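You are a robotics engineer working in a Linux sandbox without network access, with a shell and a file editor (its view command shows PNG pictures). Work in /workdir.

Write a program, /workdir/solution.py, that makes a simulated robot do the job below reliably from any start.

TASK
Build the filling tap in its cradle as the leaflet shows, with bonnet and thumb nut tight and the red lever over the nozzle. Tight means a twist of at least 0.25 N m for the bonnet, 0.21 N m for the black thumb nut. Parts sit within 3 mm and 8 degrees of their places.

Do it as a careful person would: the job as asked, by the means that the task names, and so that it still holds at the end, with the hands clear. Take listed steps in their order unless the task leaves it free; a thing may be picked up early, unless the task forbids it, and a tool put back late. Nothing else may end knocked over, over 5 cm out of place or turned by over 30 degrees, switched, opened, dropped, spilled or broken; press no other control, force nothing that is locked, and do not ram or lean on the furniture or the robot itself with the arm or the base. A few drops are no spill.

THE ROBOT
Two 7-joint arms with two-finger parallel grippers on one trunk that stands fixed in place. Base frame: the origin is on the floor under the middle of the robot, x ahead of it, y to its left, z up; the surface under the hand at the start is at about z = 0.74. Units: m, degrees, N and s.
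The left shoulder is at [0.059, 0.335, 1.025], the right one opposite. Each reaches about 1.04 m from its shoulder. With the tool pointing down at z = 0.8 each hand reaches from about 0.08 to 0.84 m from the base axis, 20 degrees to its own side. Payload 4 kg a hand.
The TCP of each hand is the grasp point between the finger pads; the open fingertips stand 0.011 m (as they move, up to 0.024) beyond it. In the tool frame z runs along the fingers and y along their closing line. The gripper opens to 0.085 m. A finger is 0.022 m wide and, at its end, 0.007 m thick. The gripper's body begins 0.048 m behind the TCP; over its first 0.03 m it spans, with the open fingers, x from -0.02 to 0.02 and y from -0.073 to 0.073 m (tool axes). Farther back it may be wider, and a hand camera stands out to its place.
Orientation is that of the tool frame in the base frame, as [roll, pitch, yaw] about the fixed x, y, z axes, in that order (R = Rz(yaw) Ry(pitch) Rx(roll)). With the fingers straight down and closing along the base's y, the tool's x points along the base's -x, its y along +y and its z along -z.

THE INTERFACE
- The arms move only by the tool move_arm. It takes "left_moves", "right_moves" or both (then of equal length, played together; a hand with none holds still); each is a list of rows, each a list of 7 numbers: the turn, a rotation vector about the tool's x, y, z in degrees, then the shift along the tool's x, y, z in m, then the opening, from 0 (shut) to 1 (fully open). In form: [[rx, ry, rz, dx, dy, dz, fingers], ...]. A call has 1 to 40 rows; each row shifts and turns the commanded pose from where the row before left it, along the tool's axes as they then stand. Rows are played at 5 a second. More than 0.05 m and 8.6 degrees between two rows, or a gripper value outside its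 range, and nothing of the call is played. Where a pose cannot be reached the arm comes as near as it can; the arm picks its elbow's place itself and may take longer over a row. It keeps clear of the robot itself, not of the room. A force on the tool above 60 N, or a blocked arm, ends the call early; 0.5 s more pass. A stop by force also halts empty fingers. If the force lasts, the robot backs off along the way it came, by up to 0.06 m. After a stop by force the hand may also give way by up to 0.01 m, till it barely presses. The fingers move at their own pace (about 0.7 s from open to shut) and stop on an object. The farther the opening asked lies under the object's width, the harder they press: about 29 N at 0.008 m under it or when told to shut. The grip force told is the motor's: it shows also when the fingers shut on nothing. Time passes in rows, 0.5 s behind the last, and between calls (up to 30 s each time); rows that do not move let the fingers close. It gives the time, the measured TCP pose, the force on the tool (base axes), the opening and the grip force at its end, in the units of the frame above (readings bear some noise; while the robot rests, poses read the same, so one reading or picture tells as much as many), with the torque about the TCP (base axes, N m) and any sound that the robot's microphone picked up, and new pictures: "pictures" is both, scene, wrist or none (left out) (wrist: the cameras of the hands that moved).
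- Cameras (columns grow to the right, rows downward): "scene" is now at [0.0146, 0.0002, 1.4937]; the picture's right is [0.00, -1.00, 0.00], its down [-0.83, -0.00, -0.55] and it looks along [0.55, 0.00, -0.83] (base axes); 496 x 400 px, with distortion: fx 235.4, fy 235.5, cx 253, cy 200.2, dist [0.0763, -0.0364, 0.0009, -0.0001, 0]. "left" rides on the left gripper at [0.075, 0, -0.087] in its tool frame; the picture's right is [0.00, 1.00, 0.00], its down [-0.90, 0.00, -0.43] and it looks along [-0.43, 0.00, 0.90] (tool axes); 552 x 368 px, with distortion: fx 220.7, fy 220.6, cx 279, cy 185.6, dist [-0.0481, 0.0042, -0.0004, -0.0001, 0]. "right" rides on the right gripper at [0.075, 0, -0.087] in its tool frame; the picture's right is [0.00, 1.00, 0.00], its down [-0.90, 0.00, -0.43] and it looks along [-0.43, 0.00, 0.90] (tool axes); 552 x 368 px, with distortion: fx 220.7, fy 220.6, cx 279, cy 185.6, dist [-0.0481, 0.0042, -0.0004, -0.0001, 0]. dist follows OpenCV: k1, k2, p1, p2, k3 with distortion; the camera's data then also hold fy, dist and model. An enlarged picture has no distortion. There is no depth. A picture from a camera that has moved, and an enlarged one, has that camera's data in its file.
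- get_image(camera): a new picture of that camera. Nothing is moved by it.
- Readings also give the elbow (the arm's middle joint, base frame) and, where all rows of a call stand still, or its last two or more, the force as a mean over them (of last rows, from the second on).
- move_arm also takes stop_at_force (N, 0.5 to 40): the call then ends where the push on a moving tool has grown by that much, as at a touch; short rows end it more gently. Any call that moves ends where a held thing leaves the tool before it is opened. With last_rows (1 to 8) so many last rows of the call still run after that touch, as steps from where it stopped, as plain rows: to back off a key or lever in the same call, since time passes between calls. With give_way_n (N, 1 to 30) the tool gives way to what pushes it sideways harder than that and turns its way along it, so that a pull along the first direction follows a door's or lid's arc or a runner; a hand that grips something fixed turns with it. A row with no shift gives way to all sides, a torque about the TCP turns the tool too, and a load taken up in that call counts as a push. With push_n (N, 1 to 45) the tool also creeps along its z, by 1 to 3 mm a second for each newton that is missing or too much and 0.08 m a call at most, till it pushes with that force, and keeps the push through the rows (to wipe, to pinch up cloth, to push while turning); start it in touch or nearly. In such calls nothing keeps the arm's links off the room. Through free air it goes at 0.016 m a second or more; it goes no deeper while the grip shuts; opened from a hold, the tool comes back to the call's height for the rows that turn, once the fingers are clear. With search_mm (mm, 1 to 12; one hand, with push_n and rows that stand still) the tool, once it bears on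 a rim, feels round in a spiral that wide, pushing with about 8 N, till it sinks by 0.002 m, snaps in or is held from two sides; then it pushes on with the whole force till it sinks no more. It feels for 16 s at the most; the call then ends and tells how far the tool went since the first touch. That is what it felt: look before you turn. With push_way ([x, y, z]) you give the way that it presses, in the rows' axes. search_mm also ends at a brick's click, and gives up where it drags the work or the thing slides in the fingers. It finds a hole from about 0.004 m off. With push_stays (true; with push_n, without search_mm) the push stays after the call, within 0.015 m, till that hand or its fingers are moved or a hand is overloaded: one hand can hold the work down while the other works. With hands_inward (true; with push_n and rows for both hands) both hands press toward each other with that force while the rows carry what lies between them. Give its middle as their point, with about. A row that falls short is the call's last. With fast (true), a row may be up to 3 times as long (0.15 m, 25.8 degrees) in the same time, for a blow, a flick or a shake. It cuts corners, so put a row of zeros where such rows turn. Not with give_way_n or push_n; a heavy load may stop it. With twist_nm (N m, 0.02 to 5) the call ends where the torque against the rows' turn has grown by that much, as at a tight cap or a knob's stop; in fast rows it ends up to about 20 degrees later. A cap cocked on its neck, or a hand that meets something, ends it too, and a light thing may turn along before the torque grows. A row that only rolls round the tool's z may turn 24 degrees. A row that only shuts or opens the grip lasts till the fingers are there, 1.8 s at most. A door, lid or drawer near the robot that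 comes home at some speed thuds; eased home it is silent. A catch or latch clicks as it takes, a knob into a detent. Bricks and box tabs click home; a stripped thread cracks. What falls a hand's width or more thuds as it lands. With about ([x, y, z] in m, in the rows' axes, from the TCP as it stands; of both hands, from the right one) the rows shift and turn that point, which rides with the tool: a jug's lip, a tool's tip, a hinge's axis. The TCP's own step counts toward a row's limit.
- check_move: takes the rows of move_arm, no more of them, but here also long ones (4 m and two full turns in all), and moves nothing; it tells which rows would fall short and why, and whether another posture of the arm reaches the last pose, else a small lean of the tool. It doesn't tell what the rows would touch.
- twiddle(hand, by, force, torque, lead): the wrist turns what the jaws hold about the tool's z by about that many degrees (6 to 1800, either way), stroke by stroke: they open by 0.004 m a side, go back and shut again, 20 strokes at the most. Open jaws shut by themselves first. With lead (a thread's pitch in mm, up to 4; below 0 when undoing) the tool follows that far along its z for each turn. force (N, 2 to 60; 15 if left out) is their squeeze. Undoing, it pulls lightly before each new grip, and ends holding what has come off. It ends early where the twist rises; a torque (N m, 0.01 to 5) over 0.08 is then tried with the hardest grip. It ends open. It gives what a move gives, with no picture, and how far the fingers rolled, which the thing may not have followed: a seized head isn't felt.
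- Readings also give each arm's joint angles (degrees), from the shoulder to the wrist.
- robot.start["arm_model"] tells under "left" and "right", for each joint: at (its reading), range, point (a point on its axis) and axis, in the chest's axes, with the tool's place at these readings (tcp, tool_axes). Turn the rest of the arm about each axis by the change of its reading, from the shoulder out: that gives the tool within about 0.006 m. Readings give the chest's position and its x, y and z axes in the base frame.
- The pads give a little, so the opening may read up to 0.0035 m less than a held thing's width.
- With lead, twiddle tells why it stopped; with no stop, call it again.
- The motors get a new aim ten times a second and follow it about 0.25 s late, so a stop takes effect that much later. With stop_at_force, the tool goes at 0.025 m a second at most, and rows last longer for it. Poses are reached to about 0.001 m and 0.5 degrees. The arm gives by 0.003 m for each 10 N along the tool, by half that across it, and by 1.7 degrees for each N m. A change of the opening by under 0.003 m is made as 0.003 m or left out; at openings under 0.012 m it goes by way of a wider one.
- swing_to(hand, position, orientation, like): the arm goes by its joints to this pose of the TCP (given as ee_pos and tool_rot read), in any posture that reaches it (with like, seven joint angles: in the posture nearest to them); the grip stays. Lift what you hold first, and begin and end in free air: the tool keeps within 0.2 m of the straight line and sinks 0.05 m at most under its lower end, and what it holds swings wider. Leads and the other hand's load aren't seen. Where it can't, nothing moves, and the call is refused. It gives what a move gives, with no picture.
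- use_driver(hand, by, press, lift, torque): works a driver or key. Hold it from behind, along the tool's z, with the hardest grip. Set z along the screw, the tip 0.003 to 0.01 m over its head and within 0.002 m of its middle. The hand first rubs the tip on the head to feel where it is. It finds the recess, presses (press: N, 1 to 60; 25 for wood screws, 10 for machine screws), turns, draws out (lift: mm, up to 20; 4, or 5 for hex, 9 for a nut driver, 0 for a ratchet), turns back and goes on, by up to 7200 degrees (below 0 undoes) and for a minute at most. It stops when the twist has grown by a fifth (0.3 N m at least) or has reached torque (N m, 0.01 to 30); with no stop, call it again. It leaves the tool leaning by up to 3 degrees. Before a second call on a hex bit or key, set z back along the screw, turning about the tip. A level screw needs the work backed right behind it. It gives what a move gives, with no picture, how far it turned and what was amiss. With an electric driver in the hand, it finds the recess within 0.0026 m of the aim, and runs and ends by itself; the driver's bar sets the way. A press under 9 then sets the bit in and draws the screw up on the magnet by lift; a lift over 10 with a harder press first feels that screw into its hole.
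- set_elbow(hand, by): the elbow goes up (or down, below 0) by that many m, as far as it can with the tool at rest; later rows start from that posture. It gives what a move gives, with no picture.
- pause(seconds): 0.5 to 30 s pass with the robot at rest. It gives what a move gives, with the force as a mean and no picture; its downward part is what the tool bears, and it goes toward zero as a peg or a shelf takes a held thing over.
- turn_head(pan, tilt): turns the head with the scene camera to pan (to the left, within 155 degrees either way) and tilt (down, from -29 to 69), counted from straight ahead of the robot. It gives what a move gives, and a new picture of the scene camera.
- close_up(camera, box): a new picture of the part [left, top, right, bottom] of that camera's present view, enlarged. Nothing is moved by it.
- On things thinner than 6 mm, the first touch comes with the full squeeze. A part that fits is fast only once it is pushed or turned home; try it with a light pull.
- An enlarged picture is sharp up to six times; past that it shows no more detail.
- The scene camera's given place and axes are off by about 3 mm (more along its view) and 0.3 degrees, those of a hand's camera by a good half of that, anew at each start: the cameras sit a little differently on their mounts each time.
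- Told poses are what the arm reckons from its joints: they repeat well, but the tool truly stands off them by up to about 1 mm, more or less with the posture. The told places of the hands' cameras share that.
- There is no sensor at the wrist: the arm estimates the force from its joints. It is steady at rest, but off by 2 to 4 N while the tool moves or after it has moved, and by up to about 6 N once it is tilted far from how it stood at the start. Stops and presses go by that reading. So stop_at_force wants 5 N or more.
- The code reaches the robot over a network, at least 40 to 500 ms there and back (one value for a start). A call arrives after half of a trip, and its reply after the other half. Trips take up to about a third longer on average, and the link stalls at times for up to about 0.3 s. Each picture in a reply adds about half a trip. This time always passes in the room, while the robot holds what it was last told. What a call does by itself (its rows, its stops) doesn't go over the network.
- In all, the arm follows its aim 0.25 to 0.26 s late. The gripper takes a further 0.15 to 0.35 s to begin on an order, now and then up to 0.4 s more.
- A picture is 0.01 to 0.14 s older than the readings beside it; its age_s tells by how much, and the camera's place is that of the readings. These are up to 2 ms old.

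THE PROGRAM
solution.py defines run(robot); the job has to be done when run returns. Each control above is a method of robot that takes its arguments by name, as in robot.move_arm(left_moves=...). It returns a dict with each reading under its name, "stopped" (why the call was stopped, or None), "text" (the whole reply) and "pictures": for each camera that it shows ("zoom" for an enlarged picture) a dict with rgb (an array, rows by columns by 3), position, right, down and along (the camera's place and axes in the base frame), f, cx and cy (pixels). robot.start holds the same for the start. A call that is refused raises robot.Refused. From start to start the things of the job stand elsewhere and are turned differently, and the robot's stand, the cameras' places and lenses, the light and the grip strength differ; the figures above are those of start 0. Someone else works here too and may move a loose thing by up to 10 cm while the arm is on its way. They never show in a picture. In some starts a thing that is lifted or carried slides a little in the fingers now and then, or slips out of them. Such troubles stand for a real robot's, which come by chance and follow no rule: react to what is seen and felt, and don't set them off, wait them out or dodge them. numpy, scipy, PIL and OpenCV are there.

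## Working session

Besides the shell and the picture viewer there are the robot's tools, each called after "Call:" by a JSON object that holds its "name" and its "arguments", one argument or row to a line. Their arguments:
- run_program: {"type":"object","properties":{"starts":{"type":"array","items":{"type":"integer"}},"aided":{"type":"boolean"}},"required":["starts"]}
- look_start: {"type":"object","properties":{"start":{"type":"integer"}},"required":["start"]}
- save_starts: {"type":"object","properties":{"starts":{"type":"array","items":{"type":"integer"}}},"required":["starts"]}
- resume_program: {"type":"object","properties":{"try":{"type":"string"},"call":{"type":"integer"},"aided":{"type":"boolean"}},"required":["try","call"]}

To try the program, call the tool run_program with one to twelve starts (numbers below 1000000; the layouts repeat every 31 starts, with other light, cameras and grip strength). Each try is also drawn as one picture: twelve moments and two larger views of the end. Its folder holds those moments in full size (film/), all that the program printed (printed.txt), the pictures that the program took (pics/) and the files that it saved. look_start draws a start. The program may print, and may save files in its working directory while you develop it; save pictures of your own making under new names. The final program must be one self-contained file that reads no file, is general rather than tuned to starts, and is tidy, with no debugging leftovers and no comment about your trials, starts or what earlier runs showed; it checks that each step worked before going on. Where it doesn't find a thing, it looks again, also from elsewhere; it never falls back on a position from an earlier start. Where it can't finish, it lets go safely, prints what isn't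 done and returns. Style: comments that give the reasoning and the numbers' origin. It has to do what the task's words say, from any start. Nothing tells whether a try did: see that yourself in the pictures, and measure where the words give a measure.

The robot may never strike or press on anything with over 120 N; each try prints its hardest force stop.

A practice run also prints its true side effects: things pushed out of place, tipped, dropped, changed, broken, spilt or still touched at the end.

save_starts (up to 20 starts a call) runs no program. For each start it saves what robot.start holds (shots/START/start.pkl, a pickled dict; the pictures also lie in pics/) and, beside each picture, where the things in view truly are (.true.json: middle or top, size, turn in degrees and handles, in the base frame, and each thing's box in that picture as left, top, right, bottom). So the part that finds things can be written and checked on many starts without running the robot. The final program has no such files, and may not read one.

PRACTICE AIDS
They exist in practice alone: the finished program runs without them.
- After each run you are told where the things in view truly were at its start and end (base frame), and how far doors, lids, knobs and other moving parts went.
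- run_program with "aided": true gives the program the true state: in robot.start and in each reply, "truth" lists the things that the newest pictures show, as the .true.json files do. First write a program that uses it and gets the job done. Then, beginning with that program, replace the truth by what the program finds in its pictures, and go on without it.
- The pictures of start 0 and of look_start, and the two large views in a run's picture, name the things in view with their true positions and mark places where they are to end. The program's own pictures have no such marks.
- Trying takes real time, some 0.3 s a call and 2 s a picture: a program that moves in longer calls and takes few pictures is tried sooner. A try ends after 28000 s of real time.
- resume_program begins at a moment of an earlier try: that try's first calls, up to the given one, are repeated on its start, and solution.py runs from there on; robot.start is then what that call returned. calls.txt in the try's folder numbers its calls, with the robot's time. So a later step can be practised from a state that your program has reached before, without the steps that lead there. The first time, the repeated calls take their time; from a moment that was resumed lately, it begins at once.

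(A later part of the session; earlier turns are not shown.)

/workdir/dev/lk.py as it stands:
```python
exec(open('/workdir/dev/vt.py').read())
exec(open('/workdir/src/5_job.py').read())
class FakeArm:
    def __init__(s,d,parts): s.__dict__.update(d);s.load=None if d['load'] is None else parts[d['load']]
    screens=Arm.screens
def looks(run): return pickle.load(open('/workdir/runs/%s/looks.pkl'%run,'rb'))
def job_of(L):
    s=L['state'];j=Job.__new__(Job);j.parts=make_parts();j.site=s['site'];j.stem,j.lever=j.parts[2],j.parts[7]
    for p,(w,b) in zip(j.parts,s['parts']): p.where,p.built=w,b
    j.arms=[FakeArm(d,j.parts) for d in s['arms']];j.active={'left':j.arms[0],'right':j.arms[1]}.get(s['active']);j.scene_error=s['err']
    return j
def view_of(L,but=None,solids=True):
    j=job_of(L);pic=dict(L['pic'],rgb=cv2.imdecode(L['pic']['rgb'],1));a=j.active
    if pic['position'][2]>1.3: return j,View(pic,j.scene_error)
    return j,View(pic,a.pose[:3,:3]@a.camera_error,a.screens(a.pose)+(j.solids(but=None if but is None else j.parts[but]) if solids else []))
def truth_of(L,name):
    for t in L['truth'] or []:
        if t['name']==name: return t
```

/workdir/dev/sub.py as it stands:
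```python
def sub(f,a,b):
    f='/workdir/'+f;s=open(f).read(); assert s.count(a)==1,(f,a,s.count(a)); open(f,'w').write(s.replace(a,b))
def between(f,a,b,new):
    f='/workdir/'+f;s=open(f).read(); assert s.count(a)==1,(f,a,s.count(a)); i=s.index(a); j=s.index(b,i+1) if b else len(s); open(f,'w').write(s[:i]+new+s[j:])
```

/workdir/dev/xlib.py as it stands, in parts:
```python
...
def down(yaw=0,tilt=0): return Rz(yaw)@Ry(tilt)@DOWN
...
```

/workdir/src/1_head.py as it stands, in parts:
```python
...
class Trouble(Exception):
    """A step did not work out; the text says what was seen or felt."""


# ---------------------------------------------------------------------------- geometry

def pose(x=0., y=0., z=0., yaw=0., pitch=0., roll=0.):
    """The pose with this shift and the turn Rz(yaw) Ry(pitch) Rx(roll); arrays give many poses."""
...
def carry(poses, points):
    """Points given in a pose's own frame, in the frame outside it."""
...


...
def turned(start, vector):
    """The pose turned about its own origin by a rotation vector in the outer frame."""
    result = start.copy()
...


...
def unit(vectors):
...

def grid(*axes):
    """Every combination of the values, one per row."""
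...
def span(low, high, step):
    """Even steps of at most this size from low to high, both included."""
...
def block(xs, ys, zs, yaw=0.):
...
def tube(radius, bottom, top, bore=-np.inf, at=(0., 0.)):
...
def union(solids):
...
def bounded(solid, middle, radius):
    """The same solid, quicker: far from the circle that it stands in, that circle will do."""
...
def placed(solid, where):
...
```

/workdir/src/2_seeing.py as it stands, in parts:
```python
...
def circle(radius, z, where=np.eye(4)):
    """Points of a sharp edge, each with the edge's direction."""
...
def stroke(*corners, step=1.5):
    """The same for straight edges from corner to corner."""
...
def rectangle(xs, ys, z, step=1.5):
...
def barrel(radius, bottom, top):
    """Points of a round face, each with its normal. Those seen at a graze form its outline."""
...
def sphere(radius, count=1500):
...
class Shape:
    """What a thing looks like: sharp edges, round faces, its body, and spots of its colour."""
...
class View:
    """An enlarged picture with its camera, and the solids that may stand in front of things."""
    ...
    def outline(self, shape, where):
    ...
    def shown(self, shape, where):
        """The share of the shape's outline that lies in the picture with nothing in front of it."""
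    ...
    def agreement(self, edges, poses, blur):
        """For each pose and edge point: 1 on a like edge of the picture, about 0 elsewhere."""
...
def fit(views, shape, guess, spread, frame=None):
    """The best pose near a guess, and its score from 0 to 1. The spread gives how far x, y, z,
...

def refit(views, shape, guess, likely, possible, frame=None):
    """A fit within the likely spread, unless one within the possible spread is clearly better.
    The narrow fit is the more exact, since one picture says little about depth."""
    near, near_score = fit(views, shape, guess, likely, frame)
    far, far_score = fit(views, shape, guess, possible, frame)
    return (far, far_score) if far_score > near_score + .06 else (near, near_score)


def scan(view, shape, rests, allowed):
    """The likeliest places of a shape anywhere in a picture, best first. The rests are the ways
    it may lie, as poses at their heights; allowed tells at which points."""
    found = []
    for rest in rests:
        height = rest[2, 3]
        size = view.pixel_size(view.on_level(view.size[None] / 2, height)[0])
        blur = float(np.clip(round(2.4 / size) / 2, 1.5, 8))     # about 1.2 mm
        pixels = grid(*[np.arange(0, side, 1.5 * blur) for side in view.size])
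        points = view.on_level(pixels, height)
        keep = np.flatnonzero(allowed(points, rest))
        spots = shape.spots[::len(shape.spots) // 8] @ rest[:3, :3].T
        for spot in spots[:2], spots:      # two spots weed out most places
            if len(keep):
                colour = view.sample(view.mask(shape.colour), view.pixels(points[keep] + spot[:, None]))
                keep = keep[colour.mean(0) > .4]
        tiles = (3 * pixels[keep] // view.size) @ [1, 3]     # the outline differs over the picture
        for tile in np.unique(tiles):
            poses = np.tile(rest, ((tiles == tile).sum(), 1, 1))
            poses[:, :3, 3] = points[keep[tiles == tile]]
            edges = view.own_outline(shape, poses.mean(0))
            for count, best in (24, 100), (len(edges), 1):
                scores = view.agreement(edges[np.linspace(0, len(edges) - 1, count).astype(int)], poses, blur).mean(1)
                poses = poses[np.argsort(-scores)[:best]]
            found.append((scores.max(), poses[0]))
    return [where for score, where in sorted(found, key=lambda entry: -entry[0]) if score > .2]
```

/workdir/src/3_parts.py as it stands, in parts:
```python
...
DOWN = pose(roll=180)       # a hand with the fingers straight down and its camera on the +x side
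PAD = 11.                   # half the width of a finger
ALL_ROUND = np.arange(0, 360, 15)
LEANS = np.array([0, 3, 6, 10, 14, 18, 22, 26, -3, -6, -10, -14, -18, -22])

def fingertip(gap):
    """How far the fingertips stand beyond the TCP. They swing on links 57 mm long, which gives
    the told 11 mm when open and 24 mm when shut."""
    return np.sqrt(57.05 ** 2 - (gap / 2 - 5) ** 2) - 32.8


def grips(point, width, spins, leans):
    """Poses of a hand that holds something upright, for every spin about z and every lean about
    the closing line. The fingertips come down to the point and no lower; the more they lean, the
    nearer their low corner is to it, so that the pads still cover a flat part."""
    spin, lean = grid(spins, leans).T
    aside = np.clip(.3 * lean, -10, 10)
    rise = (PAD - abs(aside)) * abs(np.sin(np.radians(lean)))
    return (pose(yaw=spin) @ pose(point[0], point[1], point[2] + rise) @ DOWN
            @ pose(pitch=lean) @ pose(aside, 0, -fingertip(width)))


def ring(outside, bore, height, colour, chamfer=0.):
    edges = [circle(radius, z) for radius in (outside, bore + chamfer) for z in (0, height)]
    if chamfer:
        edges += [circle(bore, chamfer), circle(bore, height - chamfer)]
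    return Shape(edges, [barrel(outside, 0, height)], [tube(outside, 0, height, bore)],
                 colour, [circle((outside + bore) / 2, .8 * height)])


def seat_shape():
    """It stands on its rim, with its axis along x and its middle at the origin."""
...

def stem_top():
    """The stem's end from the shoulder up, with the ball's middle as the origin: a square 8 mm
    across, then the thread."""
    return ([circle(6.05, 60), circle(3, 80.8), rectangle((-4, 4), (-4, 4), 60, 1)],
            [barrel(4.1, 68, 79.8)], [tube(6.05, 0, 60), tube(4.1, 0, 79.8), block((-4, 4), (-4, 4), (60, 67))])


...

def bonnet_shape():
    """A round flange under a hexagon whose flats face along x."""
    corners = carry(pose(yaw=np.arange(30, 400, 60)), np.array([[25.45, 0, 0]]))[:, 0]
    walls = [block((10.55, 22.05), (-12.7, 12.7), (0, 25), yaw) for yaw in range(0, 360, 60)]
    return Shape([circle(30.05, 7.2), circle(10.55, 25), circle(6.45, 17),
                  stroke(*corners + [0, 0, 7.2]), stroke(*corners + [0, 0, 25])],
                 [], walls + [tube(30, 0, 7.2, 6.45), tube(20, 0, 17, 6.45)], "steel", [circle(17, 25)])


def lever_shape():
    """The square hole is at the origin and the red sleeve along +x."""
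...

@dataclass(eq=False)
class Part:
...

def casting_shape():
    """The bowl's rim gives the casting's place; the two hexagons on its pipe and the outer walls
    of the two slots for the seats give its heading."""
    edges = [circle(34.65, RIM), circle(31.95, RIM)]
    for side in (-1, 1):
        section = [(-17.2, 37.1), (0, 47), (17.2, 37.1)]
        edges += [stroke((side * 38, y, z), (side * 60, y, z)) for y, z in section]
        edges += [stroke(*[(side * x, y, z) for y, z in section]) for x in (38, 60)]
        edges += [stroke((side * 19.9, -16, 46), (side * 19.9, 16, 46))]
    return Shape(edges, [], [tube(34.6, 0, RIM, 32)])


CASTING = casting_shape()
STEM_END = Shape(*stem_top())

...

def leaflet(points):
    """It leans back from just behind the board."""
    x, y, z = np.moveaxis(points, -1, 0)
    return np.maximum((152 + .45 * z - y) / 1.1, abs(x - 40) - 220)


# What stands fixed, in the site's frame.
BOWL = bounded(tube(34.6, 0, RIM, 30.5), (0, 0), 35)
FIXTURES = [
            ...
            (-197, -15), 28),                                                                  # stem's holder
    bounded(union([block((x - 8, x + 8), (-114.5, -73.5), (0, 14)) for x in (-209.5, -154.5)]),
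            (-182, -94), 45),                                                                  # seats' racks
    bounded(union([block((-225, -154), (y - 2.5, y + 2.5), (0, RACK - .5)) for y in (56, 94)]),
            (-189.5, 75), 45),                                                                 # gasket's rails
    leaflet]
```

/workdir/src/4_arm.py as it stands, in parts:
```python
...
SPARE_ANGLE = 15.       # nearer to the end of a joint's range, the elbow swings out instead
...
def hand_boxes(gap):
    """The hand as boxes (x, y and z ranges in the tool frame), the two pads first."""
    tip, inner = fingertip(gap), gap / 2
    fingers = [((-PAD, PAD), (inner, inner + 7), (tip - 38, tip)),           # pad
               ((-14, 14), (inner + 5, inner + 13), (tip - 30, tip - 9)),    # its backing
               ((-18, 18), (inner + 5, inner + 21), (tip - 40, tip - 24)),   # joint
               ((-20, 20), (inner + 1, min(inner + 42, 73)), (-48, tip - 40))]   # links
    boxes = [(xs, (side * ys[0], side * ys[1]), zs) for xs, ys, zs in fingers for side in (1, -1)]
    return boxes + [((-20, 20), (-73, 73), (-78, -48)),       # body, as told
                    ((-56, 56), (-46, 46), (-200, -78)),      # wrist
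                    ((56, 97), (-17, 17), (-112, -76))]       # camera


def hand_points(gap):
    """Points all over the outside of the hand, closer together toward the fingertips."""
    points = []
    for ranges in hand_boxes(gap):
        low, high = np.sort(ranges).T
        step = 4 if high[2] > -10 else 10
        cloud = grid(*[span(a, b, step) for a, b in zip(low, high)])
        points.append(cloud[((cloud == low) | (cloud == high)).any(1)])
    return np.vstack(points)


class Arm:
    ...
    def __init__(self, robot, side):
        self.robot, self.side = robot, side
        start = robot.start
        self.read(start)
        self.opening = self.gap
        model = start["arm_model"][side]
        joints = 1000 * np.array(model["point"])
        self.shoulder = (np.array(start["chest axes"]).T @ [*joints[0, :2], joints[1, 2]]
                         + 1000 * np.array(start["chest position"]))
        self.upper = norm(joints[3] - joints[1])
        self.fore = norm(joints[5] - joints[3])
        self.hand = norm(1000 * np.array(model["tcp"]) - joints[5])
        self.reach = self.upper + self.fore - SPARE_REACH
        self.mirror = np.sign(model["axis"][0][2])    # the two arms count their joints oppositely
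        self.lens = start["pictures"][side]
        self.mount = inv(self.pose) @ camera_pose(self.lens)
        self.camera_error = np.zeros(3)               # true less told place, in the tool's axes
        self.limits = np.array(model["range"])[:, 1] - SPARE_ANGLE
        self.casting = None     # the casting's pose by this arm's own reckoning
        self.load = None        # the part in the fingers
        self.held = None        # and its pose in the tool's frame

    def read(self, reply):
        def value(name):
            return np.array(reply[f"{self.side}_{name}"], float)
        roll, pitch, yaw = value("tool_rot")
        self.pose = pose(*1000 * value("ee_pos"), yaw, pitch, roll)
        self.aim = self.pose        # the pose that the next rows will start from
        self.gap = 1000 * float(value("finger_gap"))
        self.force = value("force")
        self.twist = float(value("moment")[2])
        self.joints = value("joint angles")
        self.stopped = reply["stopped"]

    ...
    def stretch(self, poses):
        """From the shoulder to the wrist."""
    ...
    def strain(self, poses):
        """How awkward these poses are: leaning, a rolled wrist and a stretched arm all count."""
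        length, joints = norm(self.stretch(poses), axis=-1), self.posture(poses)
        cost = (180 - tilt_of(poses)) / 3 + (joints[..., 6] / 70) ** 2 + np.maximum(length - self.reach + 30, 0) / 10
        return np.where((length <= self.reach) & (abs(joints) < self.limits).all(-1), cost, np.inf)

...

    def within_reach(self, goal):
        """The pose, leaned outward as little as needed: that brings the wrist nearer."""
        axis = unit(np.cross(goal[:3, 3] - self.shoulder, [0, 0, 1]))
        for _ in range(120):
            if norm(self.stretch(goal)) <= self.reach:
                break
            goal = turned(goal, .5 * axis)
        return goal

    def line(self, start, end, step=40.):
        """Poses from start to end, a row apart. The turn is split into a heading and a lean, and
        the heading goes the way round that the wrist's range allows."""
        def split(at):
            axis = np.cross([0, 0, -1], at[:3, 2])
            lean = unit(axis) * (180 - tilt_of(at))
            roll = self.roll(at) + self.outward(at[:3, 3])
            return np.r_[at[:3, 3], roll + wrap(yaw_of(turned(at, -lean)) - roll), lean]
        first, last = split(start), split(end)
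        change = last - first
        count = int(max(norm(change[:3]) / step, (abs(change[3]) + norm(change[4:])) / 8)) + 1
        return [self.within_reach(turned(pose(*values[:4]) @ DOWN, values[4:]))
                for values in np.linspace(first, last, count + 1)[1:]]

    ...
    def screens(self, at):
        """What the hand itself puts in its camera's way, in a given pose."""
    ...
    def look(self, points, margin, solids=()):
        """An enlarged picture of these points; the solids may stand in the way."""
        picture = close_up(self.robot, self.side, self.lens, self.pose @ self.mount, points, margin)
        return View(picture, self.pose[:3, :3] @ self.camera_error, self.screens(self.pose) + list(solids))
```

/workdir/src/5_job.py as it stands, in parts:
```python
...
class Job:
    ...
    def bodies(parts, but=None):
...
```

```bash
cd /workdir && cat > /tmp/a.py <<'E'
exec(open('/workdir/dev/lk.py').read())
def rack(a=3,b=16.3,c=7.6,d=20.3): return Shape([rectangle((-a,a),(-b,b),0),rectangle((-c,c),(-d,d),0)],[],[block((-c,c),(-d,d),(-9,-1))])
for run in('027_start33','027_start34'):
    Ls=[L for L in looks(run) if L['tag']=='inspect' and L['state']['parts'][1][1]][:3]
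    vs=[view_of(L,None) for L in Ls];j=vs[0][0];vs=[v for _,v in vs]
    for v in vs: v.screens=v.screens[:1]+j.bodies(j.parts)
    for x in(-209.5,-154.5):
        u=[v for v in vs if v.shown(rack(),j.site@pose(x,-94,11))>.5]
        w,s=fit(u,rack(),j.site@pose(x,-94,10),(3,3,6,0,0,0));print(run,len(u),s,(inv(j.site)@w)[:3,3])
        sc=lambda sh:round(float(np.hstack([v.agreement(v.outline(sh,w),w[None],1.) for v in u]).mean()),2)
        print('  ',[sc(rack(a=a)) for a in(2.6,2.8,3,3.2,3.4)],[sc(rack(b=a)) for a in(15.8,16.1,16.4,16.7,17)],[sc(rack(c=a)) for a in(7,7.3,7.6,7.9,8.2)],[sc(rack(d=a)) for a in(19.7,20,20.3,20.6,21)])
E
python3 /tmp/a.py
```

```text
027_start33 3 0.5601901746918173 [-209.95  -95.71   10.78]
   [0.48, 0.53, 0.56, 0.57, 0.54] [0.56, 0.56, 0.56, 0.55, 0.54] [0.4, 0.46, 0.56, 0.57, 0.49] [0.58, 0.57, 0.56, 0.53, 0.51]
027_start33 3 0.6608506283099931 [-154.63  -95.55   11.15]
   [0.53, 0.6, 0.66, 0.67, 0.64] [0.65, 0.66, 0.66, 0.65, 0.64] [0.47, 0.53, 0.66, 0.68, 0.58] [0.66, 0.67, 0.66, 0.64, 0.62]
027_start34 3 0.6598629878292881 [-209.7   -95.65    9.73]
   [0.61, 0.64, 0.66, 0.66, 0.64] [0.65, 0.66, 0.66, 0.65, 0.63] [0.48, 0.56, 0.66, 0.71, 0.65] [0.65, 0.66, 0.66, 0.64, 0.6]
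027_start34 1 0.48967884066094247 [-155.37  -95.15   11.62]
   [0.5, 0.5, 0.49, 0.47, 0.45] [0.49, 0.49, 0.49, 0.49, 0.48] [0.42, 0.45, 0.49, 0.52, 0.53] [0.49, 0.5, 0.49, 0.48, 0.46]
```

```bash
cd /workdir
cat > /tmp/ed.py <<'E'
exec(open('/workdir/dev/sub.py').read())
sub('src/1_head.py','''    """A step did not work out; the text says what was seen or felt."""
''','''    """A step did not work out; the text says what was seen or felt."""


class Blocked(Trouble):
    """There is no way for a hand to get at something."""
''')
between('src/2_seeing.py','def refit(','def scan(','''def refit(views, shape, guess, likely, possible, slack, frame=None):
    """A fit within the likely spread, unless one within the possible spread is clearly better and
    lies over slack mm from it. The narrow fit is the more exact, as pictures say little about depth."""
    near, near_score = fit(views, shape, guess, likely, frame)
    far, far_score = fit(views, shape, guess, possible, frame)
    apart = placed(shape.solid, near)(carry(far, shape.points)).max()
    return far if far_score > near_score + .06 and apart > slack else near, max(near_score, far_score)


''')
between('src/3_parts.py','ALL_ROUND = ','def fingertip','''LEANS = np.array([0, 3, 6, 10, 14, 18, 22, 26, -3, -6, -10, -14, -18, -22, -26])
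STEEP = np.r_[25:70:5, -65:-20:5]       # leans that leave room for a quarter turn to the other side


''')
between('src/3_parts.py','def grips(','def ring(','''def grips(point, width, spins, leans=LEANS):
    """Poses of a hand whose fingertips come down to a point and no lower, for every spin about the
    vertical and every lean about the closing line. The more they lean, the nearer their low corner
    is to the point, so that the pads still cover a flat part."""
    spin, lean = grid(spins, leans).T
    aside = np.clip(.3 * lean, -10, 10)
    rise = (PAD - abs(aside)) * abs(np.sin(np.radians(lean)))
    return (pose(point[0], point[1], point[2] + rise, spin) @ DOWN
            @ pose(pitch=lean) @ pose(aside, 0, -fingertip(width)))


''')
between('src/3_parts.py','def stem_top(','def bonnet_shape(','''def ball_shape():
    """The stem's ball, with its middle as the origin. It is bored and flattened along x."""
    face = sphere(17.1)
    return Shape([circle(9.6, side, pose(pitch=90)) for side in (-13.6, 13.6)], [face[abs(face[:, 0]) < 13.6]],
                 [lambda points: np.maximum(norm(points, axis=-1) - 17.1, abs(points[..., 0]) - 13.6),
                  tube(6.05, 0, 60), tube(4.1, 0, 79.8)])


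BALL = ball_shape()


def stem_shape():
    """Under the ball is a spigot; over it are the shaft, a square 8 mm across and the thread."""
    square = ([rectangle((-4, 4), (-4, 4), z, 1) for z in (60, 66.6)]
              + [stroke((x, y, 60), (x, y, 66.6), step=1) for x in (-4, 4) for y in (-4, 4)])
    return Shape([BALL.edges, circle(6.05, 60), circle(3, 80.8)] + square,
                 [BALL.faces, barrel(4.8, -20.2, -17), barrel(6.05, 16, 60), barrel(4.1, 68, 79.8)],
                 [BALL.solid, tube(4.8, -20.2, 0), block((-4, 4), (-4, 4), (60, 66.6))],
                 "steel", [circle(7, 3), stroke((0, 0, 60), (0, 0, 80), step=3)])


''')
between('src/3_parts.py','@dataclass(eq=False)','def casting_shape','''class Stance:
    """A way for a part to rest on a floor at z = 0, and the grips that take it from there."""

    def __init__(self, width, hold, rest=np.eye(4), period=0, spins=(0,), leans=LEANS, drop=0.):
        self.width = width      # the fingers' gap when they hold it
        self.rest = rest        # its pose
        self.period = period    # the turn about the vertical after which it looks the same, 0 if round
        self.drop = drop        # how high it is let go when it is stood up again, for the fingers' sake
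        # In the part's own frame: the hand's poses, with the fingertips down to the hold, and the
        # turns that make no difference to it.
        self.grips = inv(rest) @ grips(hold, width, spins, leans)
        self.turns = inv(rest) @ pose(yaw=np.arange(0, 360, period or 15)) @ rest

    def headings(self, shape):
        """Its poses for a search: half a step moves no edge by more than about 4 mm."""
        step = min(np.degrees(8 / norm(carry(self.rest, shape.points)[:, :2], axis=1).max()), 22.5)
        return pose(yaw=span(0, self.period, step)[:-1] if self.period else [0]) @ self.rest


def on_its_side(width, height):
    """A ring that lies on its round face. Turned upright, it hangs over the pads' other corner."""
    return Stance(width, (0, 0, 2), pose(-height / 2, 0, width / 2, pitch=90), 180, leans=STEEP, drop=12)


@dataclass(eq=False)
class Part:
    """A part and how it is handled. Its frame has z up as it stands in the finished tap."""
    name: str
    shape: Shape
    home: np.ndarray        # its place in the finished tap, in the casting's frame
    upright: Stance
    fallen: Stance = None
    drop: float = 0.        # how far above its home it is let go
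    straddle: float = 14.   # the gap at which the fingertips can press on its top
    lean: float = 4.        # how far it may lean in the tap before the rest is on
    rack: tuple = (np.inf, np.inf)      # where the board has a raised rest for it
    lead: float = 0.        # its thread's pitch
    tight: float = 0.       # the twist that it needs, in N m
    pace: float = 0.        # how far it is turned in a row
    where: np.ndarray = None    # its pose as last seen; None while it is lost or in a hand
    last: np.ndarray = None     # the point where it was last known to be
    built: bool = False

    def __post_init__(self):
        self.stance = self.upright
        self.foot = self.upright.rest[2, 3]
        self.top = self.shape.points[:, 2].max()

    def points(self, where):
        return carry(where, self.shape.points)

    def lose(self):
        self.last, self.where = self.where[:3, 3], None


def make_parts():
    """The parts in the leaflet's order."""
    nut = Shape([circle(14.25, z) for z in (0, 13)] + [circle(4.3, z) for z in (0, 13)], [],
                [tube(14.2, 0, 13, 4.3)], "black", [circle(9, 13)])
    return [
        # A seat is let go with the fingertips just over the rim; a third of it is in its slot by then.
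        *[Part("blue seat ring", seat_shape(), pose(side * 16.55, 0, 27),
               Stance(5.2, (0, 0, 21), pose(z=16), 180, (90,)),
               Stance(32, (0, 0, .3), pose(z=2.55, pitch=90), leans=STEEP, drop=7),
               drop=26.3, straddle=0, lean=20) for side in (-1, 1)],
        # Held by its square, the stem lines up with the pads, and so its bore with the pipe.
        # Fallen, it lies on its ball and its end.
        Part("ball stem", stem_shape(), pose(z=25.2), Stance(8, (0, 0, 82.2), pose(z=20.2), 180, (0, 90)),
             Stance(12.1, (41, 0, 1), pose(z=17.1, pitch=99.3) @ pose(yaw=90), 360, (0, 180), STEEP),
             straddle=0),
        # The soft gasket only stays round when it is held by its wall, and only stays in the fingers
        # when they reach past it. The inner finger's links meet the stem's end 24 mm before it is down.
        Part("red gasket", ring(30.05, 24.05, 4, "red"), pose(z=46.5),
             Stance(8.4, (0, 26, -2.5), spins=(0, 180), drop=3), drop=24, straddle=40, rack=(-189.5, 75)),
        # Its twist grows by 0.1 N m a degree once it is down, so it is turned slowly.
        Part("bonnet", bonnet_shape(), pose(z=50.3), Stance(44.1, (0, 0, 13), period=60, spins=(30,)),
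             drop=5.7, straddle=26, lead=2, tight=.25, pace=5),
        Part("yellow packing", ring(9.85, 6.6, 10, "yellow", .8), pose(z=67.3),
             Stance(19.7, (0, 0, 3)), on_its_side(19.7, 10), drop=6),
        Part("brown collar", ring(12.75, 6.55, 7, "brown", .8), pose(z=77),
             Stance(25.5, (0, 0, 1.2)), on_its_side(25.5, 7), drop=.5),
        # It goes on 2 degrees off the nozzle's line, away from the stop pin, which it would only just
        # clear. Its own weight tips it by 9 degrees, and the washer with it, till the nut is down.
        Part("red lever", lever_shape(), pose(z=85.2, yaw=2), Stance(22, (0, 0, 1.2), period=360, spins=(0, 180)),
             lean=12, rack=(102.5, -100)),
        Part("washer", ring(10.85, 4.45, 3, "steel"), pose(z=92.7), Stance(21.7, (0, 0, .3)),
             drop=4, lean=14, rack=(40.5, -100)),
        Part("black thumb nut", nut, pose(z=95.5), Stance(30, (0, 0, 3)), on_its_side(30, 13),
             drop=8.2, lean=8, lead=1.25, tight=.21, pace=10)]


RIM = 57.4          # the height of the bowl's rim
STEM_TOP = 106.     # the height of the stem's end, once it is in
BOARD = ((-254.5, 285.5), (-150, 130))
TABLE, RACK = -10., 8.      # the heights of the table and of the rests on the board
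SLOTS = ((-209.5, -94.5), (-154.5, -94.5))      # the seats' racks


''')
between('src/3_parts.py','STEM_END = ','def leaflet','''SLOT = Shape([rectangle((-3.1, 3.1), (-16.2, 16.2), 10.5), rectangle((-7.8, 7.8), (-20, 20), 10.5)],
             [], [block((-7.8, 7.8), (-20, 20), (0, 10))])
BOARD_EDGE = Shape([rectangle(*BOARD, 0, step=6)], [], [block(*BOARD, (TABLE, -1))])


def ground(points):
    return np.minimum(block(*BOARD, (TABLE, 0))(points), points[..., 2] - TABLE)


def walls(points):
    """The room's corner, on the left and at the back."""
    return np.minimum(points[..., 0] + 620, 385 - points[..., 1])


''')
sub('src/3_parts.py','''BOWL = bounded(tube(34.6, 0, RIM, 30.5), (0, 0), 35)''','''BOWL = bounded(union([tube(34.6, 0, RIM, 30.5), tube(31, 0, 46, 26)]
                     + [block((side * 20, side * 27), (-17, 17), (0, 46)) for side in (-1, 1)]), (0, 0), 35)''')
sub('src/3_parts.py','''    bounded(union([block((x - 8, x + 8), (-114.5, -73.5), (0, 14)) for x in (-209.5, -154.5)]),
            (-182, -94), 45),                                                                  # seats' racks
''','''    bounded(union([placed(SLOT.solid, pose(*slot)) for slot in SLOTS]), (-182, -94), 45),      # seats' racks
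''')
sub('src/3_parts.py','''    leaflet]''','''    leaflet, walls]''')
# arm
sub('src/4_arm.py','''                    ((-56, 56), (-46, 46), (-200, -78)),      # wrist''','''                    ((-56, 56), (-46, 46), (-360, -78)),      # wrist''')
sub('src/4_arm.py','''        step = 4 if high[2] > -10 else 10''','''        step = 4 if high[2] > -10 else 10 if low[2] > -200 else 15''')
sub('src/4_arm.py','''        start = robot.start
        self.read(start)
''','''        start = robot.start
        self.error = np.zeros(3)        # the hand's true less its told place, in the base's axes
        self.read(start)
''')
sub('src/4_arm.py','''        self.camera_error = np.zeros(3)               # true less told place, in the tool's axes
''','''        self.camera_error = np.zeros(3)               # true less told place, in the tool's axes
''')
sub('src/4_arm.py','''        self.casting = None     # the casting's pose by this arm's own reckoning
''','')
sub('src/4_arm.py','''pose(*1000 * value("ee_pos"), yaw''','''pose(*1000 * value("ee_pos") + self.error, yaw''')
sub('src/4_arm.py','''        return np.where((length <= self.reach) & (abs(joints) < self.limits).all(-1), cost, np.inf)''',
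'''        bent = joints[..., 5] > 2 * SPARE_ANGLE     # a straight wrist has to spin round for small moves
        return np.where((length <= self.reach) & (abs(joints) < self.limits).all(-1) & bent, cost, np.inf)''')
between('src/4_arm.py','    def within_reach','    def line(','''    def within_reach(self, goal):
        """The pose, leaned outward about the fingertips as little as needed: that brings the wrist nearer."""
        axis = unit(np.cross(goal[:3, 3] - self.shoulder, [0, 0, 1]))
        for _ in range(120):
            if norm(self.stretch(goal)) <= self.reach:
                break
            goal = turned(goal @ pose(z=20), .5 * axis) @ pose(z=-20)
        return goal

''')
sub('src/4_arm.py','''View(picture, self.pose[:3, :3] @ self.camera_error, self''','''View(picture, self.error + self.pose[:3, :3] @ self.camera_error, self''')
E
python3 /tmp/ed.py && grep -n "self.screens(self.pose)" src/4_arm.py
```

```text
198:        return View(picture, self.error + self.pose[:3, :3] @ self.camera_error, self.screens(self.pose) + list(solids))
```

```bash
cd /workdir && ls && wc -l src/*.py dev/*.py && cat mk.sh && cat src/1_head.py src/2_*.py
```

```text
dev
lay.py
mk.sh
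pics
runs
shots
solution.py
src
start0
   121 src/1_head.py
   258 src/2_seeing.py
   229 src/3_parts.py
   198 src/4_arm.py
   494 src/5_job.py
    49 dev/dims.py
    24 dev/e1.py
    11 dev/e10.py
    20 dev/e11.py
    35 dev/e12.py
    17 dev/e13.py
    34 dev/e14.py
    18 dev/e15.py
    10 dev/e16.py
    21 dev/e17.py
    29 dev/e18.py
    19 dev/e2.py
    25 dev/e3.py
    29 dev/e4.py
    25 dev/e5.py
    31 dev/e6.py
    23 dev/e7.py
    22 dev/e8.py
    29 dev/e9.py
    61 dev/gather.py
    18 dev/lk.py
    18 dev/m1.py
    40 dev/m2.py
    16 dev/m3.py
     9 dev/m4.py
    15 dev/m5.py
     9 dev/m6.py
     8 dev/m7.py
    12 dev/mkcal.py
    10 dev/mont.py
    13 dev/show.py
   133 dev/spy.py
     4 dev/sub.py
    26 dev/t_scan.py
    74 dev/vis.py
    27 dev/vt.py
    91 dev/xlib.py
  2355 total
#!/bin/bash
# mk.sh [dev suffix files]: concatenates the program
cd /workdir && cat src/[1-5]_*.py "$@" > solution.py && python3 -m py_compile solution.py && rm -rf __pycache__ && wc -l solution.py
"""Builds the filling tap in its cradle, in the leaflet's order.

Lengths are in mm and angles in degrees. A pose is a 4 x 4 matrix in the robot's base frame.
The "site" is the frame of the work board: its origin lies on the board's top under the middle
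of the casting's bowl, x runs along the nozzle, y toward the leaflet and z up. The sizes of the
parts and fixtures were measured in enlarged pictures; where they stand is found anew each time.
"""
from dataclasses import dataclass

import cv2
import numpy as np
from numpy.linalg import inv, norm
from scipy.spatial.transform import Rotation


class Trouble(Exception):
    """A step did not work out; the text says what was seen or felt."""


class Blocked(Trouble):
    """There is no way for a hand to get at something."""


# ---------------------------------------------------------------------------- geometry

def pose(x=0., y=0., z=0., yaw=0., pitch=0., roll=0.):
    """The pose with this shift and the turn Rz(yaw) Ry(pitch) Rx(roll); arrays give many poses."""
    values = np.stack(np.broadcast_arrays(x, y, z, yaw, pitch, roll), -1).astype(float)
    flat = values.reshape(-1, 6)
    result = np.tile(np.eye(4), (len(flat), 1, 1))
    result[:, :3, :3] = Rotation.from_euler("ZYX", flat[:, 3:], degrees=True).as_matrix()
    result[:, :3, 3] = flat[:, :3]
    return result.reshape(values.shape[:-1] + (4, 4))


def carry(poses, points):
    """Points given in a pose's own frame, in the frame outside it."""
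    return points @ np.swapaxes(poses[..., :3, :3], -1, -2) + poses[..., None, :3, 3]


def raised(poses, by):
    return pose(z=by) @ poses


def turned(start, vector):
    """The pose turned about its own origin by a rotation vector in the outer frame."""
    result = start.copy()
    result[:3, :3] = Rotation.from_rotvec(vector, degrees=True).as_matrix() @ start[:3, :3]
    return result


def difference(start, end):
    """The rotation vector and the shift that lead from one pose to another, in the first's axes."""
    step = inv(start) @ end
    return Rotation.from_matrix(step[:3, :3]).as_rotvec(degrees=True), step[:3, 3]


def wrap(angle, period=360.):
    return (angle + period / 2) % period - period / 2


def bearing(vector):
    return np.degrees(np.arctan2(vector[..., 1], vector[..., 0]))


def yaw_of(poses):
    return bearing(poses[..., :3, 0])


def tilt_of(poses):
    return np.degrees(np.arccos(np.clip(poses[..., 2, 2], -1, 1)))


def unit(vectors):
    return vectors / np.maximum(norm(vectors, axis=-1, keepdims=True), 1e-9)


def grid(*axes):
    """Every combination of the values, one per row."""
    return np.stack(np.meshgrid(*axes, indexing="ij"), -1).reshape(-1, len(axes))


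def span(low, high, step):
    """Even steps of at most this size from low to high, both included."""
    return np.linspace(low, high, int(np.ceil((high - low) / step)) + 1)


# Solids are functions that give the distance of points from them, below 0 inside. They tell both
# what hides an edge from a camera and what a hand would run into.

def block(xs, ys, zs, yaw=0.):
    low, high = np.sort([xs, ys, zs]).T
    axes = pose(yaw=yaw)[:3, :3]
    return lambda points: (abs(points @ axes - (low + high) / 2) - (high - low) / 2).max(-1)


def tube(radius, bottom, top, bore=-np.inf, at=(0., 0.)):
    def distance(points):
        out = norm(points[..., :2] - at, axis=-1)
        return np.maximum(np.maximum(out - radius, bore - out),
                          np.maximum(points[..., 2] - top, bottom - points[..., 2]))
    return distance


def union(solids):
    return lambda points: np.min([solid(points) for solid in solids], axis=0)


def bounded(solid, middle, radius):
    """The same solid, quicker: far from the circle that it stands in, that circle will do."""
    def distance(points):
        result = norm(points[..., :2] - middle, axis=-1) - radius
        near = result < 15
        result[near] = solid(points[near])
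        return result
    return distance


def placed(solid, where):
    back = inv(where)
    return lambda points: solid(points @ back[:3, :3].T + back[:3, 3])


# ---------------------------------------------------------------------------- seeing
#
# Everything is found the same way: the edges of its known shape are drawn into the picture for
# many trial poses, and the pose whose edges lie best on the picture's edges wins. Edges hold up
# under any light, also on polished metal; colour only helps to tell the parts apart.

def circle(radius, z, where=np.eye(4)):
    """Points of a sharp edge, each with the edge's direction."""
    angles = span(0, 2 * np.pi, min(1.5 / radius, .25))[1:]
    out = np.c_[np.cos(angles), np.sin(angles), 0 * angles]
    return np.c_[carry(where, radius * out + [0, 0, z]), np.cross([0, 0, 1], out) @ where[:3, :3].T]


def stroke(*corners, step=1.5):
    """The same for straight edges from corner to corner."""
    pieces = []
    for start, end in zip(np.array(corners[:-1], float), np.array(corners[1:], float)):
        points = start + span(0, 1, step / norm(end - start))[1:-1, None] * (end - start)
        pieces.append(np.c_[points, np.tile(unit(end - start), (len(points), 1))])
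    return np.vstack(pieces)


def rectangle(xs, ys, z, step=1.5):
    return stroke(*[(xs[i], ys[j], z) for i, j in ((0, 0), (1, 0), (1, 1), (0, 1), (0, 0))], step=step)


def barrel(radius, bottom, top):
    """Points of a round face, each with its normal. Those seen at a graze form its outline."""
    angles, heights = grid(np.radians(np.arange(0, 360, 5)), span(bottom, top, 2)).T
    out = np.c_[np.cos(angles), np.sin(angles), 0 * angles]
    return np.c_[radius * out + np.outer(heights, [0, 0, 1]), out]


def sphere(radius, count=1500):
    heights, angles = np.linspace(-1, 1, count), np.arange(count) * np.pi * (3 - np.sqrt(5))
    out = np.c_[np.sqrt(1 - heights[:, None] ** 2) * np.c_[np.cos(angles), np.sin(angles)], heights]
    return np.c_[radius * out, out]


class Shape:
    """What a thing looks like: sharp edges, round faces, its body, and spots of its colour."""

    def __init__(self, edges, faces=(), solids=(), colour=None, spots=()):
        self.edges = np.vstack(edges)
        self.faces = np.vstack([np.empty((0, 6)), *faces])
        self.solid = union(solids)
        self.colour = colour
        self.spots = np.vstack([np.empty((0, 3)), *[spot[:, :3] for spot in spots]])
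        self.points = np.vstack([self.edges, self.faces[::5]])[:, :3]
        self.radius = norm(self.points, axis=1).max()


# Ranges of hue (degrees), saturation and brightness, wide enough for a colour cast and for glare.
COLOURS = {"green": ((85, 185), (.2, 1), (.05, 1)),
           "blue": ((195, 240), (.45, 1), (.12, 1)),
           "yellow": ((36, 72), (.45, 1), (.15, 1)),
           "brown": ((8, 40), (.45, 1), (.12, 1)),
           "red": ((-25, 20), (.3, 1), (.15, 1)),
           "black": ((0, 360), (0, .4), (0, .5)),
           "steel": ((0, 360), (0, .4), (.12, 1))}


def camera_pose(picture):
    """A picture's camera as a pose: x to the right, y down and z along the view."""
    result = np.eye(4)
    axes = np.array([picture["right"], picture["down"], picture["along"]]).T
    result[:3, :3] = Rotation.from_matrix(axes).as_matrix()
    result[:3, 3] = 1000 * np.array(picture["position"])
    return result


def close_up(robot, name, lens, camera, points, margin):
    """Enlarges the part of a camera's view that holds these points, and a margin in mm round them.
    Enlarged pictures have no distortion."""
    local = carry(inv(camera), np.reshape(points, (-1, 3)))
    pixels = lens["f"] * local[:, :2] / local[:, 2:] + [lens["cx"], lens["cy"]]
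    size = np.array(lens["rgb"].shape[1::-1])
    needed = np.ptp(pixels, axis=0) + 2 * margin * lens["f"] / local[:, 2].mean()
    half = size / 2 * np.clip((needed / size).max(), 1 / 6, 1)      # sharp up to 6 times
    middle = np.clip((pixels.min(0) + pixels.max(0)) / 2, half, size - half)
    box = np.rint(np.r_[middle - half, middle + half]).astype(int).tolist()
    return robot.close_up(camera=name, box=box)["pictures"]["zoom"]


class View:
    """An enlarged picture with its camera, and the solids that may stand in front of things."""

    def __init__(self, picture, error=0., screens=()):
        camera = camera_pose(picture)
        self.axes, self.eye = camera[:3, :3], camera[:3, 3] + error
        self.f, self.middle = picture["f"], np.array([picture["cx"], picture["cy"]])
        self.rgb = picture["rgb"].astype(np.float32)
        self.size = np.array(self.rgb.shape[1::-1])
        self.screens = list(screens)
        self.maps = {}

    def pixels(self, points):
        local = (points - self.eye) @ self.axes
        return local[..., :2] / local[..., 2:] * self.f + self.middle

    def on_level(self, pixels, z):
        """The points at height z that these pixels show."""
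        rays = np.c_[(pixels - self.middle) / self.f, np.ones(len(pixels))] @ self.axes.T
        return self.eye + rays * ((z - self.eye[2]) / rays[:, 2])[:, None]

    def pixel_size(self, point):
        return (point - self.eye) @ self.axes[:, 2] / self.f

    def mask(self, colour):
        if colour not in self.maps:
            hue, saturation, value = cv2.split(cv2.cvtColor(
                cv2.GaussianBlur(self.rgb, (0, 0), 1) / 255, cv2.COLOR_RGB2HSV))
            hues, saturations, values = COLOURS[colour]
            inside = (((hue - hues[0]) % 360 <= hues[1] - hues[0])
                      & (saturations[0] <= saturation) & (saturation <= saturations[1])
                      & (values[0] <= value) & (value <= values[1]))
            if colour != "green":
                inside &= self.mask("green") == 0
            self.maps[colour] = inside.astype(np.float32)
        return self.maps[colour]

    def edge_map(self, blur):
        """Each pixel's edge as a vector at twice its angle, so that light-to-dark and
        dark-to-light count alike. Its length is near 1 on any edge that stands out of the grain."""
        if blur not in self.maps:
            image = cv2.GaussianBlur(np.log(self.rgb + 20), (0, 0), blur)
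            field = ((cv2.Sobel(image, -1, 1, 0) + 1j * cv2.Sobel(image, -1, 0, 1)) ** 2).sum(-1)
            strength = np.sqrt(abs(field)).astype(np.float32)
            nearby = cv2.dilate(strength, np.ones((2 * int(1.5 * blur + 1) + 1,) * 2))
            field /= strength * (nearby + 2.5 * np.median(strength)) + 1e-9
            self.maps[blur] = np.dstack([field.real, field.imag]).astype(np.float32)
        return self.maps[blur]

    @staticmethod
    def sample(image, pixels):
        """The image's values at a table of pixels, 0 outside it."""
        pixels = pixels.astype(np.float32)
        return np.hstack([cv2.remap(image, pixels[:, first:first + 30000], None, cv2.INTER_LINEAR)
                          for first in range(0, pixels.shape[1], 30000)])

    @staticmethod
    def rays(points, eye):
        """Points along the first 100 mm of the lines of sight."""
        return points[:, None] + unit(eye - points)[:, None] * np.r_[.5, 1:12, 12:100:2.5][:, None]

    def unscreened(self, points):
        rays = self.rays(points, self.eye)
        return np.all([(screen(rays) > 0).all(1) for screen in self.screens] + [np.full(len(rays), True)], 0)

    def own_outline(self, shape, where):
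        """The edges that the shape would show in this pose with nothing else in the way."""
        eye = carry(inv(where), self.eye[None])
        points, normals = shape.faces[:, :3], shape.faces[:, 3:]
        toward = unit(eye - points)
        grazing = abs((toward * normals).sum(1)) < .044     # half the 5 degrees between a barrel's points
        edges = np.vstack([shape.edges, np.c_[points, unit(np.cross(normals, toward))][grazing]])
        return edges[(shape.solid(self.rays(edges[:, :3], eye)) > -.15).all(1)]

    def outline(self, shape, where):
        edges = self.own_outline(shape, where)
        return edges[self.unscreened(carry(where, edges[:, :3]))]

    def shown(self, shape, where):
        """The share of the shape's outline that lies in the picture with nothing in front of it."""
        pixels = self.pixels(carry(where, self.outline(shape, where)[:, :3]))
        return ((0 < pixels) & (pixels < self.size)).all(1).sum() / max(len(self.own_outline(shape, where)), 1)

    def agreement(self, edges, poses, blur):
        """For each pose and edge point: 1 on a like edge of the picture, about 0 elsewhere."""
        at = self.pixels(carry(poses, edges[:, :3]))
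        x, y = np.moveaxis(unit(self.pixels(carry(poses, edges[:, :3] + edges[:, 3:])) - at), -1, 0)
        found = self.sample(self.edge_map(blur), at)
        return found[..., 0] * (y * y - x * x) - found[..., 1] * 2 * x * y

    def coloured(self, shape, where):
        """The share of the shape's unscreened spots that have its colour."""
        spots = carry(where, shape.spots)
        spots = spots[self.unscreened(spots)]
        return float(self.sample(self.mask(shape.colour), self.pixels(spots)[None]).mean()) if len(spots) else 0.


def fit(views, shape, guess, spread, frame=None):
    """The best pose near a guess, and its score from 0 to 1. The spread gives how far x, y, z,
    yaw, pitch and roll may differ, in a frame that stands upright in the guess unless it is given.

    A wide draw on blurred edges picks the right hill; differential evolution then climbs it on
    ever sharper ones."""
    rng = np.random.default_rng(0)
    spread = np.array(spread, float)
    frame = pose(*guess[:3, 3]) if frame is None else frame
    rest = inv(frame) @ guess
    crowd = rng.uniform(-1, 1, (min(12 * 5 ** np.count_nonzero(spread), 3000), 6))
    crowd[0] = 0
    best = guess
    for smear in (.6, .25, 0):    # mm
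        seen = [(view, view.outline(shape, best),
                 round(max(smear / view.pixel_size(best[:3, 3]), 1.) * 2) / 2) for view in views]
        seen = [entry for entry in seen if len(entry[1]) > 10]
        if not seen:
            return guess, 0.

        def rate(trials):
            poses = frame @ pose(*(trials * spread).T) @ rest
            return np.hstack([view.agreement(edges, poses, blur) for view, edges, blur in seen]).mean(1)

        scores = rate(crowd)
        order = np.argsort(-scores)[:40]
        crowd, scores = crowd[order], scores[order]
        for _ in range(20):
            leaders = np.argsort(-scores)[rng.integers(6, size=len(crowd))]
            one, other = rng.integers(len(crowd), size=(2, len(crowd)))
            trials = np.clip(crowd + .6 * (crowd[leaders] - crowd) + .7 * (crowd[one] - crowd[other]), -1, 1)
            new = rate(trials)
            crowd[new > scores], scores[new > scores] = trials[new > scores], new[new > scores]
        winner = crowd[scores.argmax()]
        best = frame @ pose(*winner * spread) @ rest
        crowd = np.clip(winner + rng.normal(size=(200, 6)) * rng.uniform(0, .15, (200, 1)), -1, 1)
        crowd[0] = winner
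    return best, float(scores.max())


def refit(views, shape, guess, likely, possible, slack, frame=None):
    """A fit within the likely spread, unless one within the possible spread is clearly better and
    lies over slack mm from it. The narrow fit is the more exact, as pictures say little about depth."""
    near, near_score = fit(views, shape, guess, likely, frame)
    far, far_score = fit(views, shape, guess, possible, frame)
    apart = placed(shape.solid, near)(carry(far, shape.points)).max()
    return far if far_score > near_score + .06 and apart > slack else near, max(near_score, far_score)


def scan(view, shape, rests, allowed):
    """The likeliest places of a shape anywhere in a picture, best first. The rests are the ways
    it may lie, as poses at their heights; allowed tells at which points."""
    found = []
    for rest in rests:
        height = rest[2, 3]
        size = view.pixel_size(view.on_level(view.size[None] / 2, height)[0])
        blur = float(np.clip(round(2.4 / size) / 2, 1.5, 8))     # about 1.2 mm
        pixels = grid(*[np.arange(0, side, 1.5 * blur) for side in view.size])
        points = view.on_level(pixels, height)
        keep = np.flatnonzero(allowed(points, rest))
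        spots = shape.spots[::len(shape.spots) // 8] @ rest[:3, :3].T
        for spot in spots[:2], spots:      # two spots weed out most places
            if len(keep):
                colour = view.sample(view.mask(shape.colour), view.pixels(points[keep] + spot[:, None]))
                keep = keep[colour.mean(0) > .4]
        tiles = (3 * pixels[keep] // view.size) @ [1, 3]     # the outline differs over the picture
        for tile in np.unique(tiles):
            poses = np.tile(rest, ((tiles == tile).sum(), 1, 1))
            poses[:, :3, 3] = points[keep[tiles == tile]]
            edges = view.own_outline(shape, poses.mean(0))
            for count, best in (24, 100), (len(edges), 1):
                scores = view.agreement(edges[np.linspace(0, len(edges) - 1, count).astype(int)], poses, blur).mean(1)
                poses = poses[np.argsort(-scores)[:best]]
            found.append((scores.max(), poses[0]))
    return [where for score, where in sorted(found, key=lambda entry: -entry[0]) if score > .2]
```

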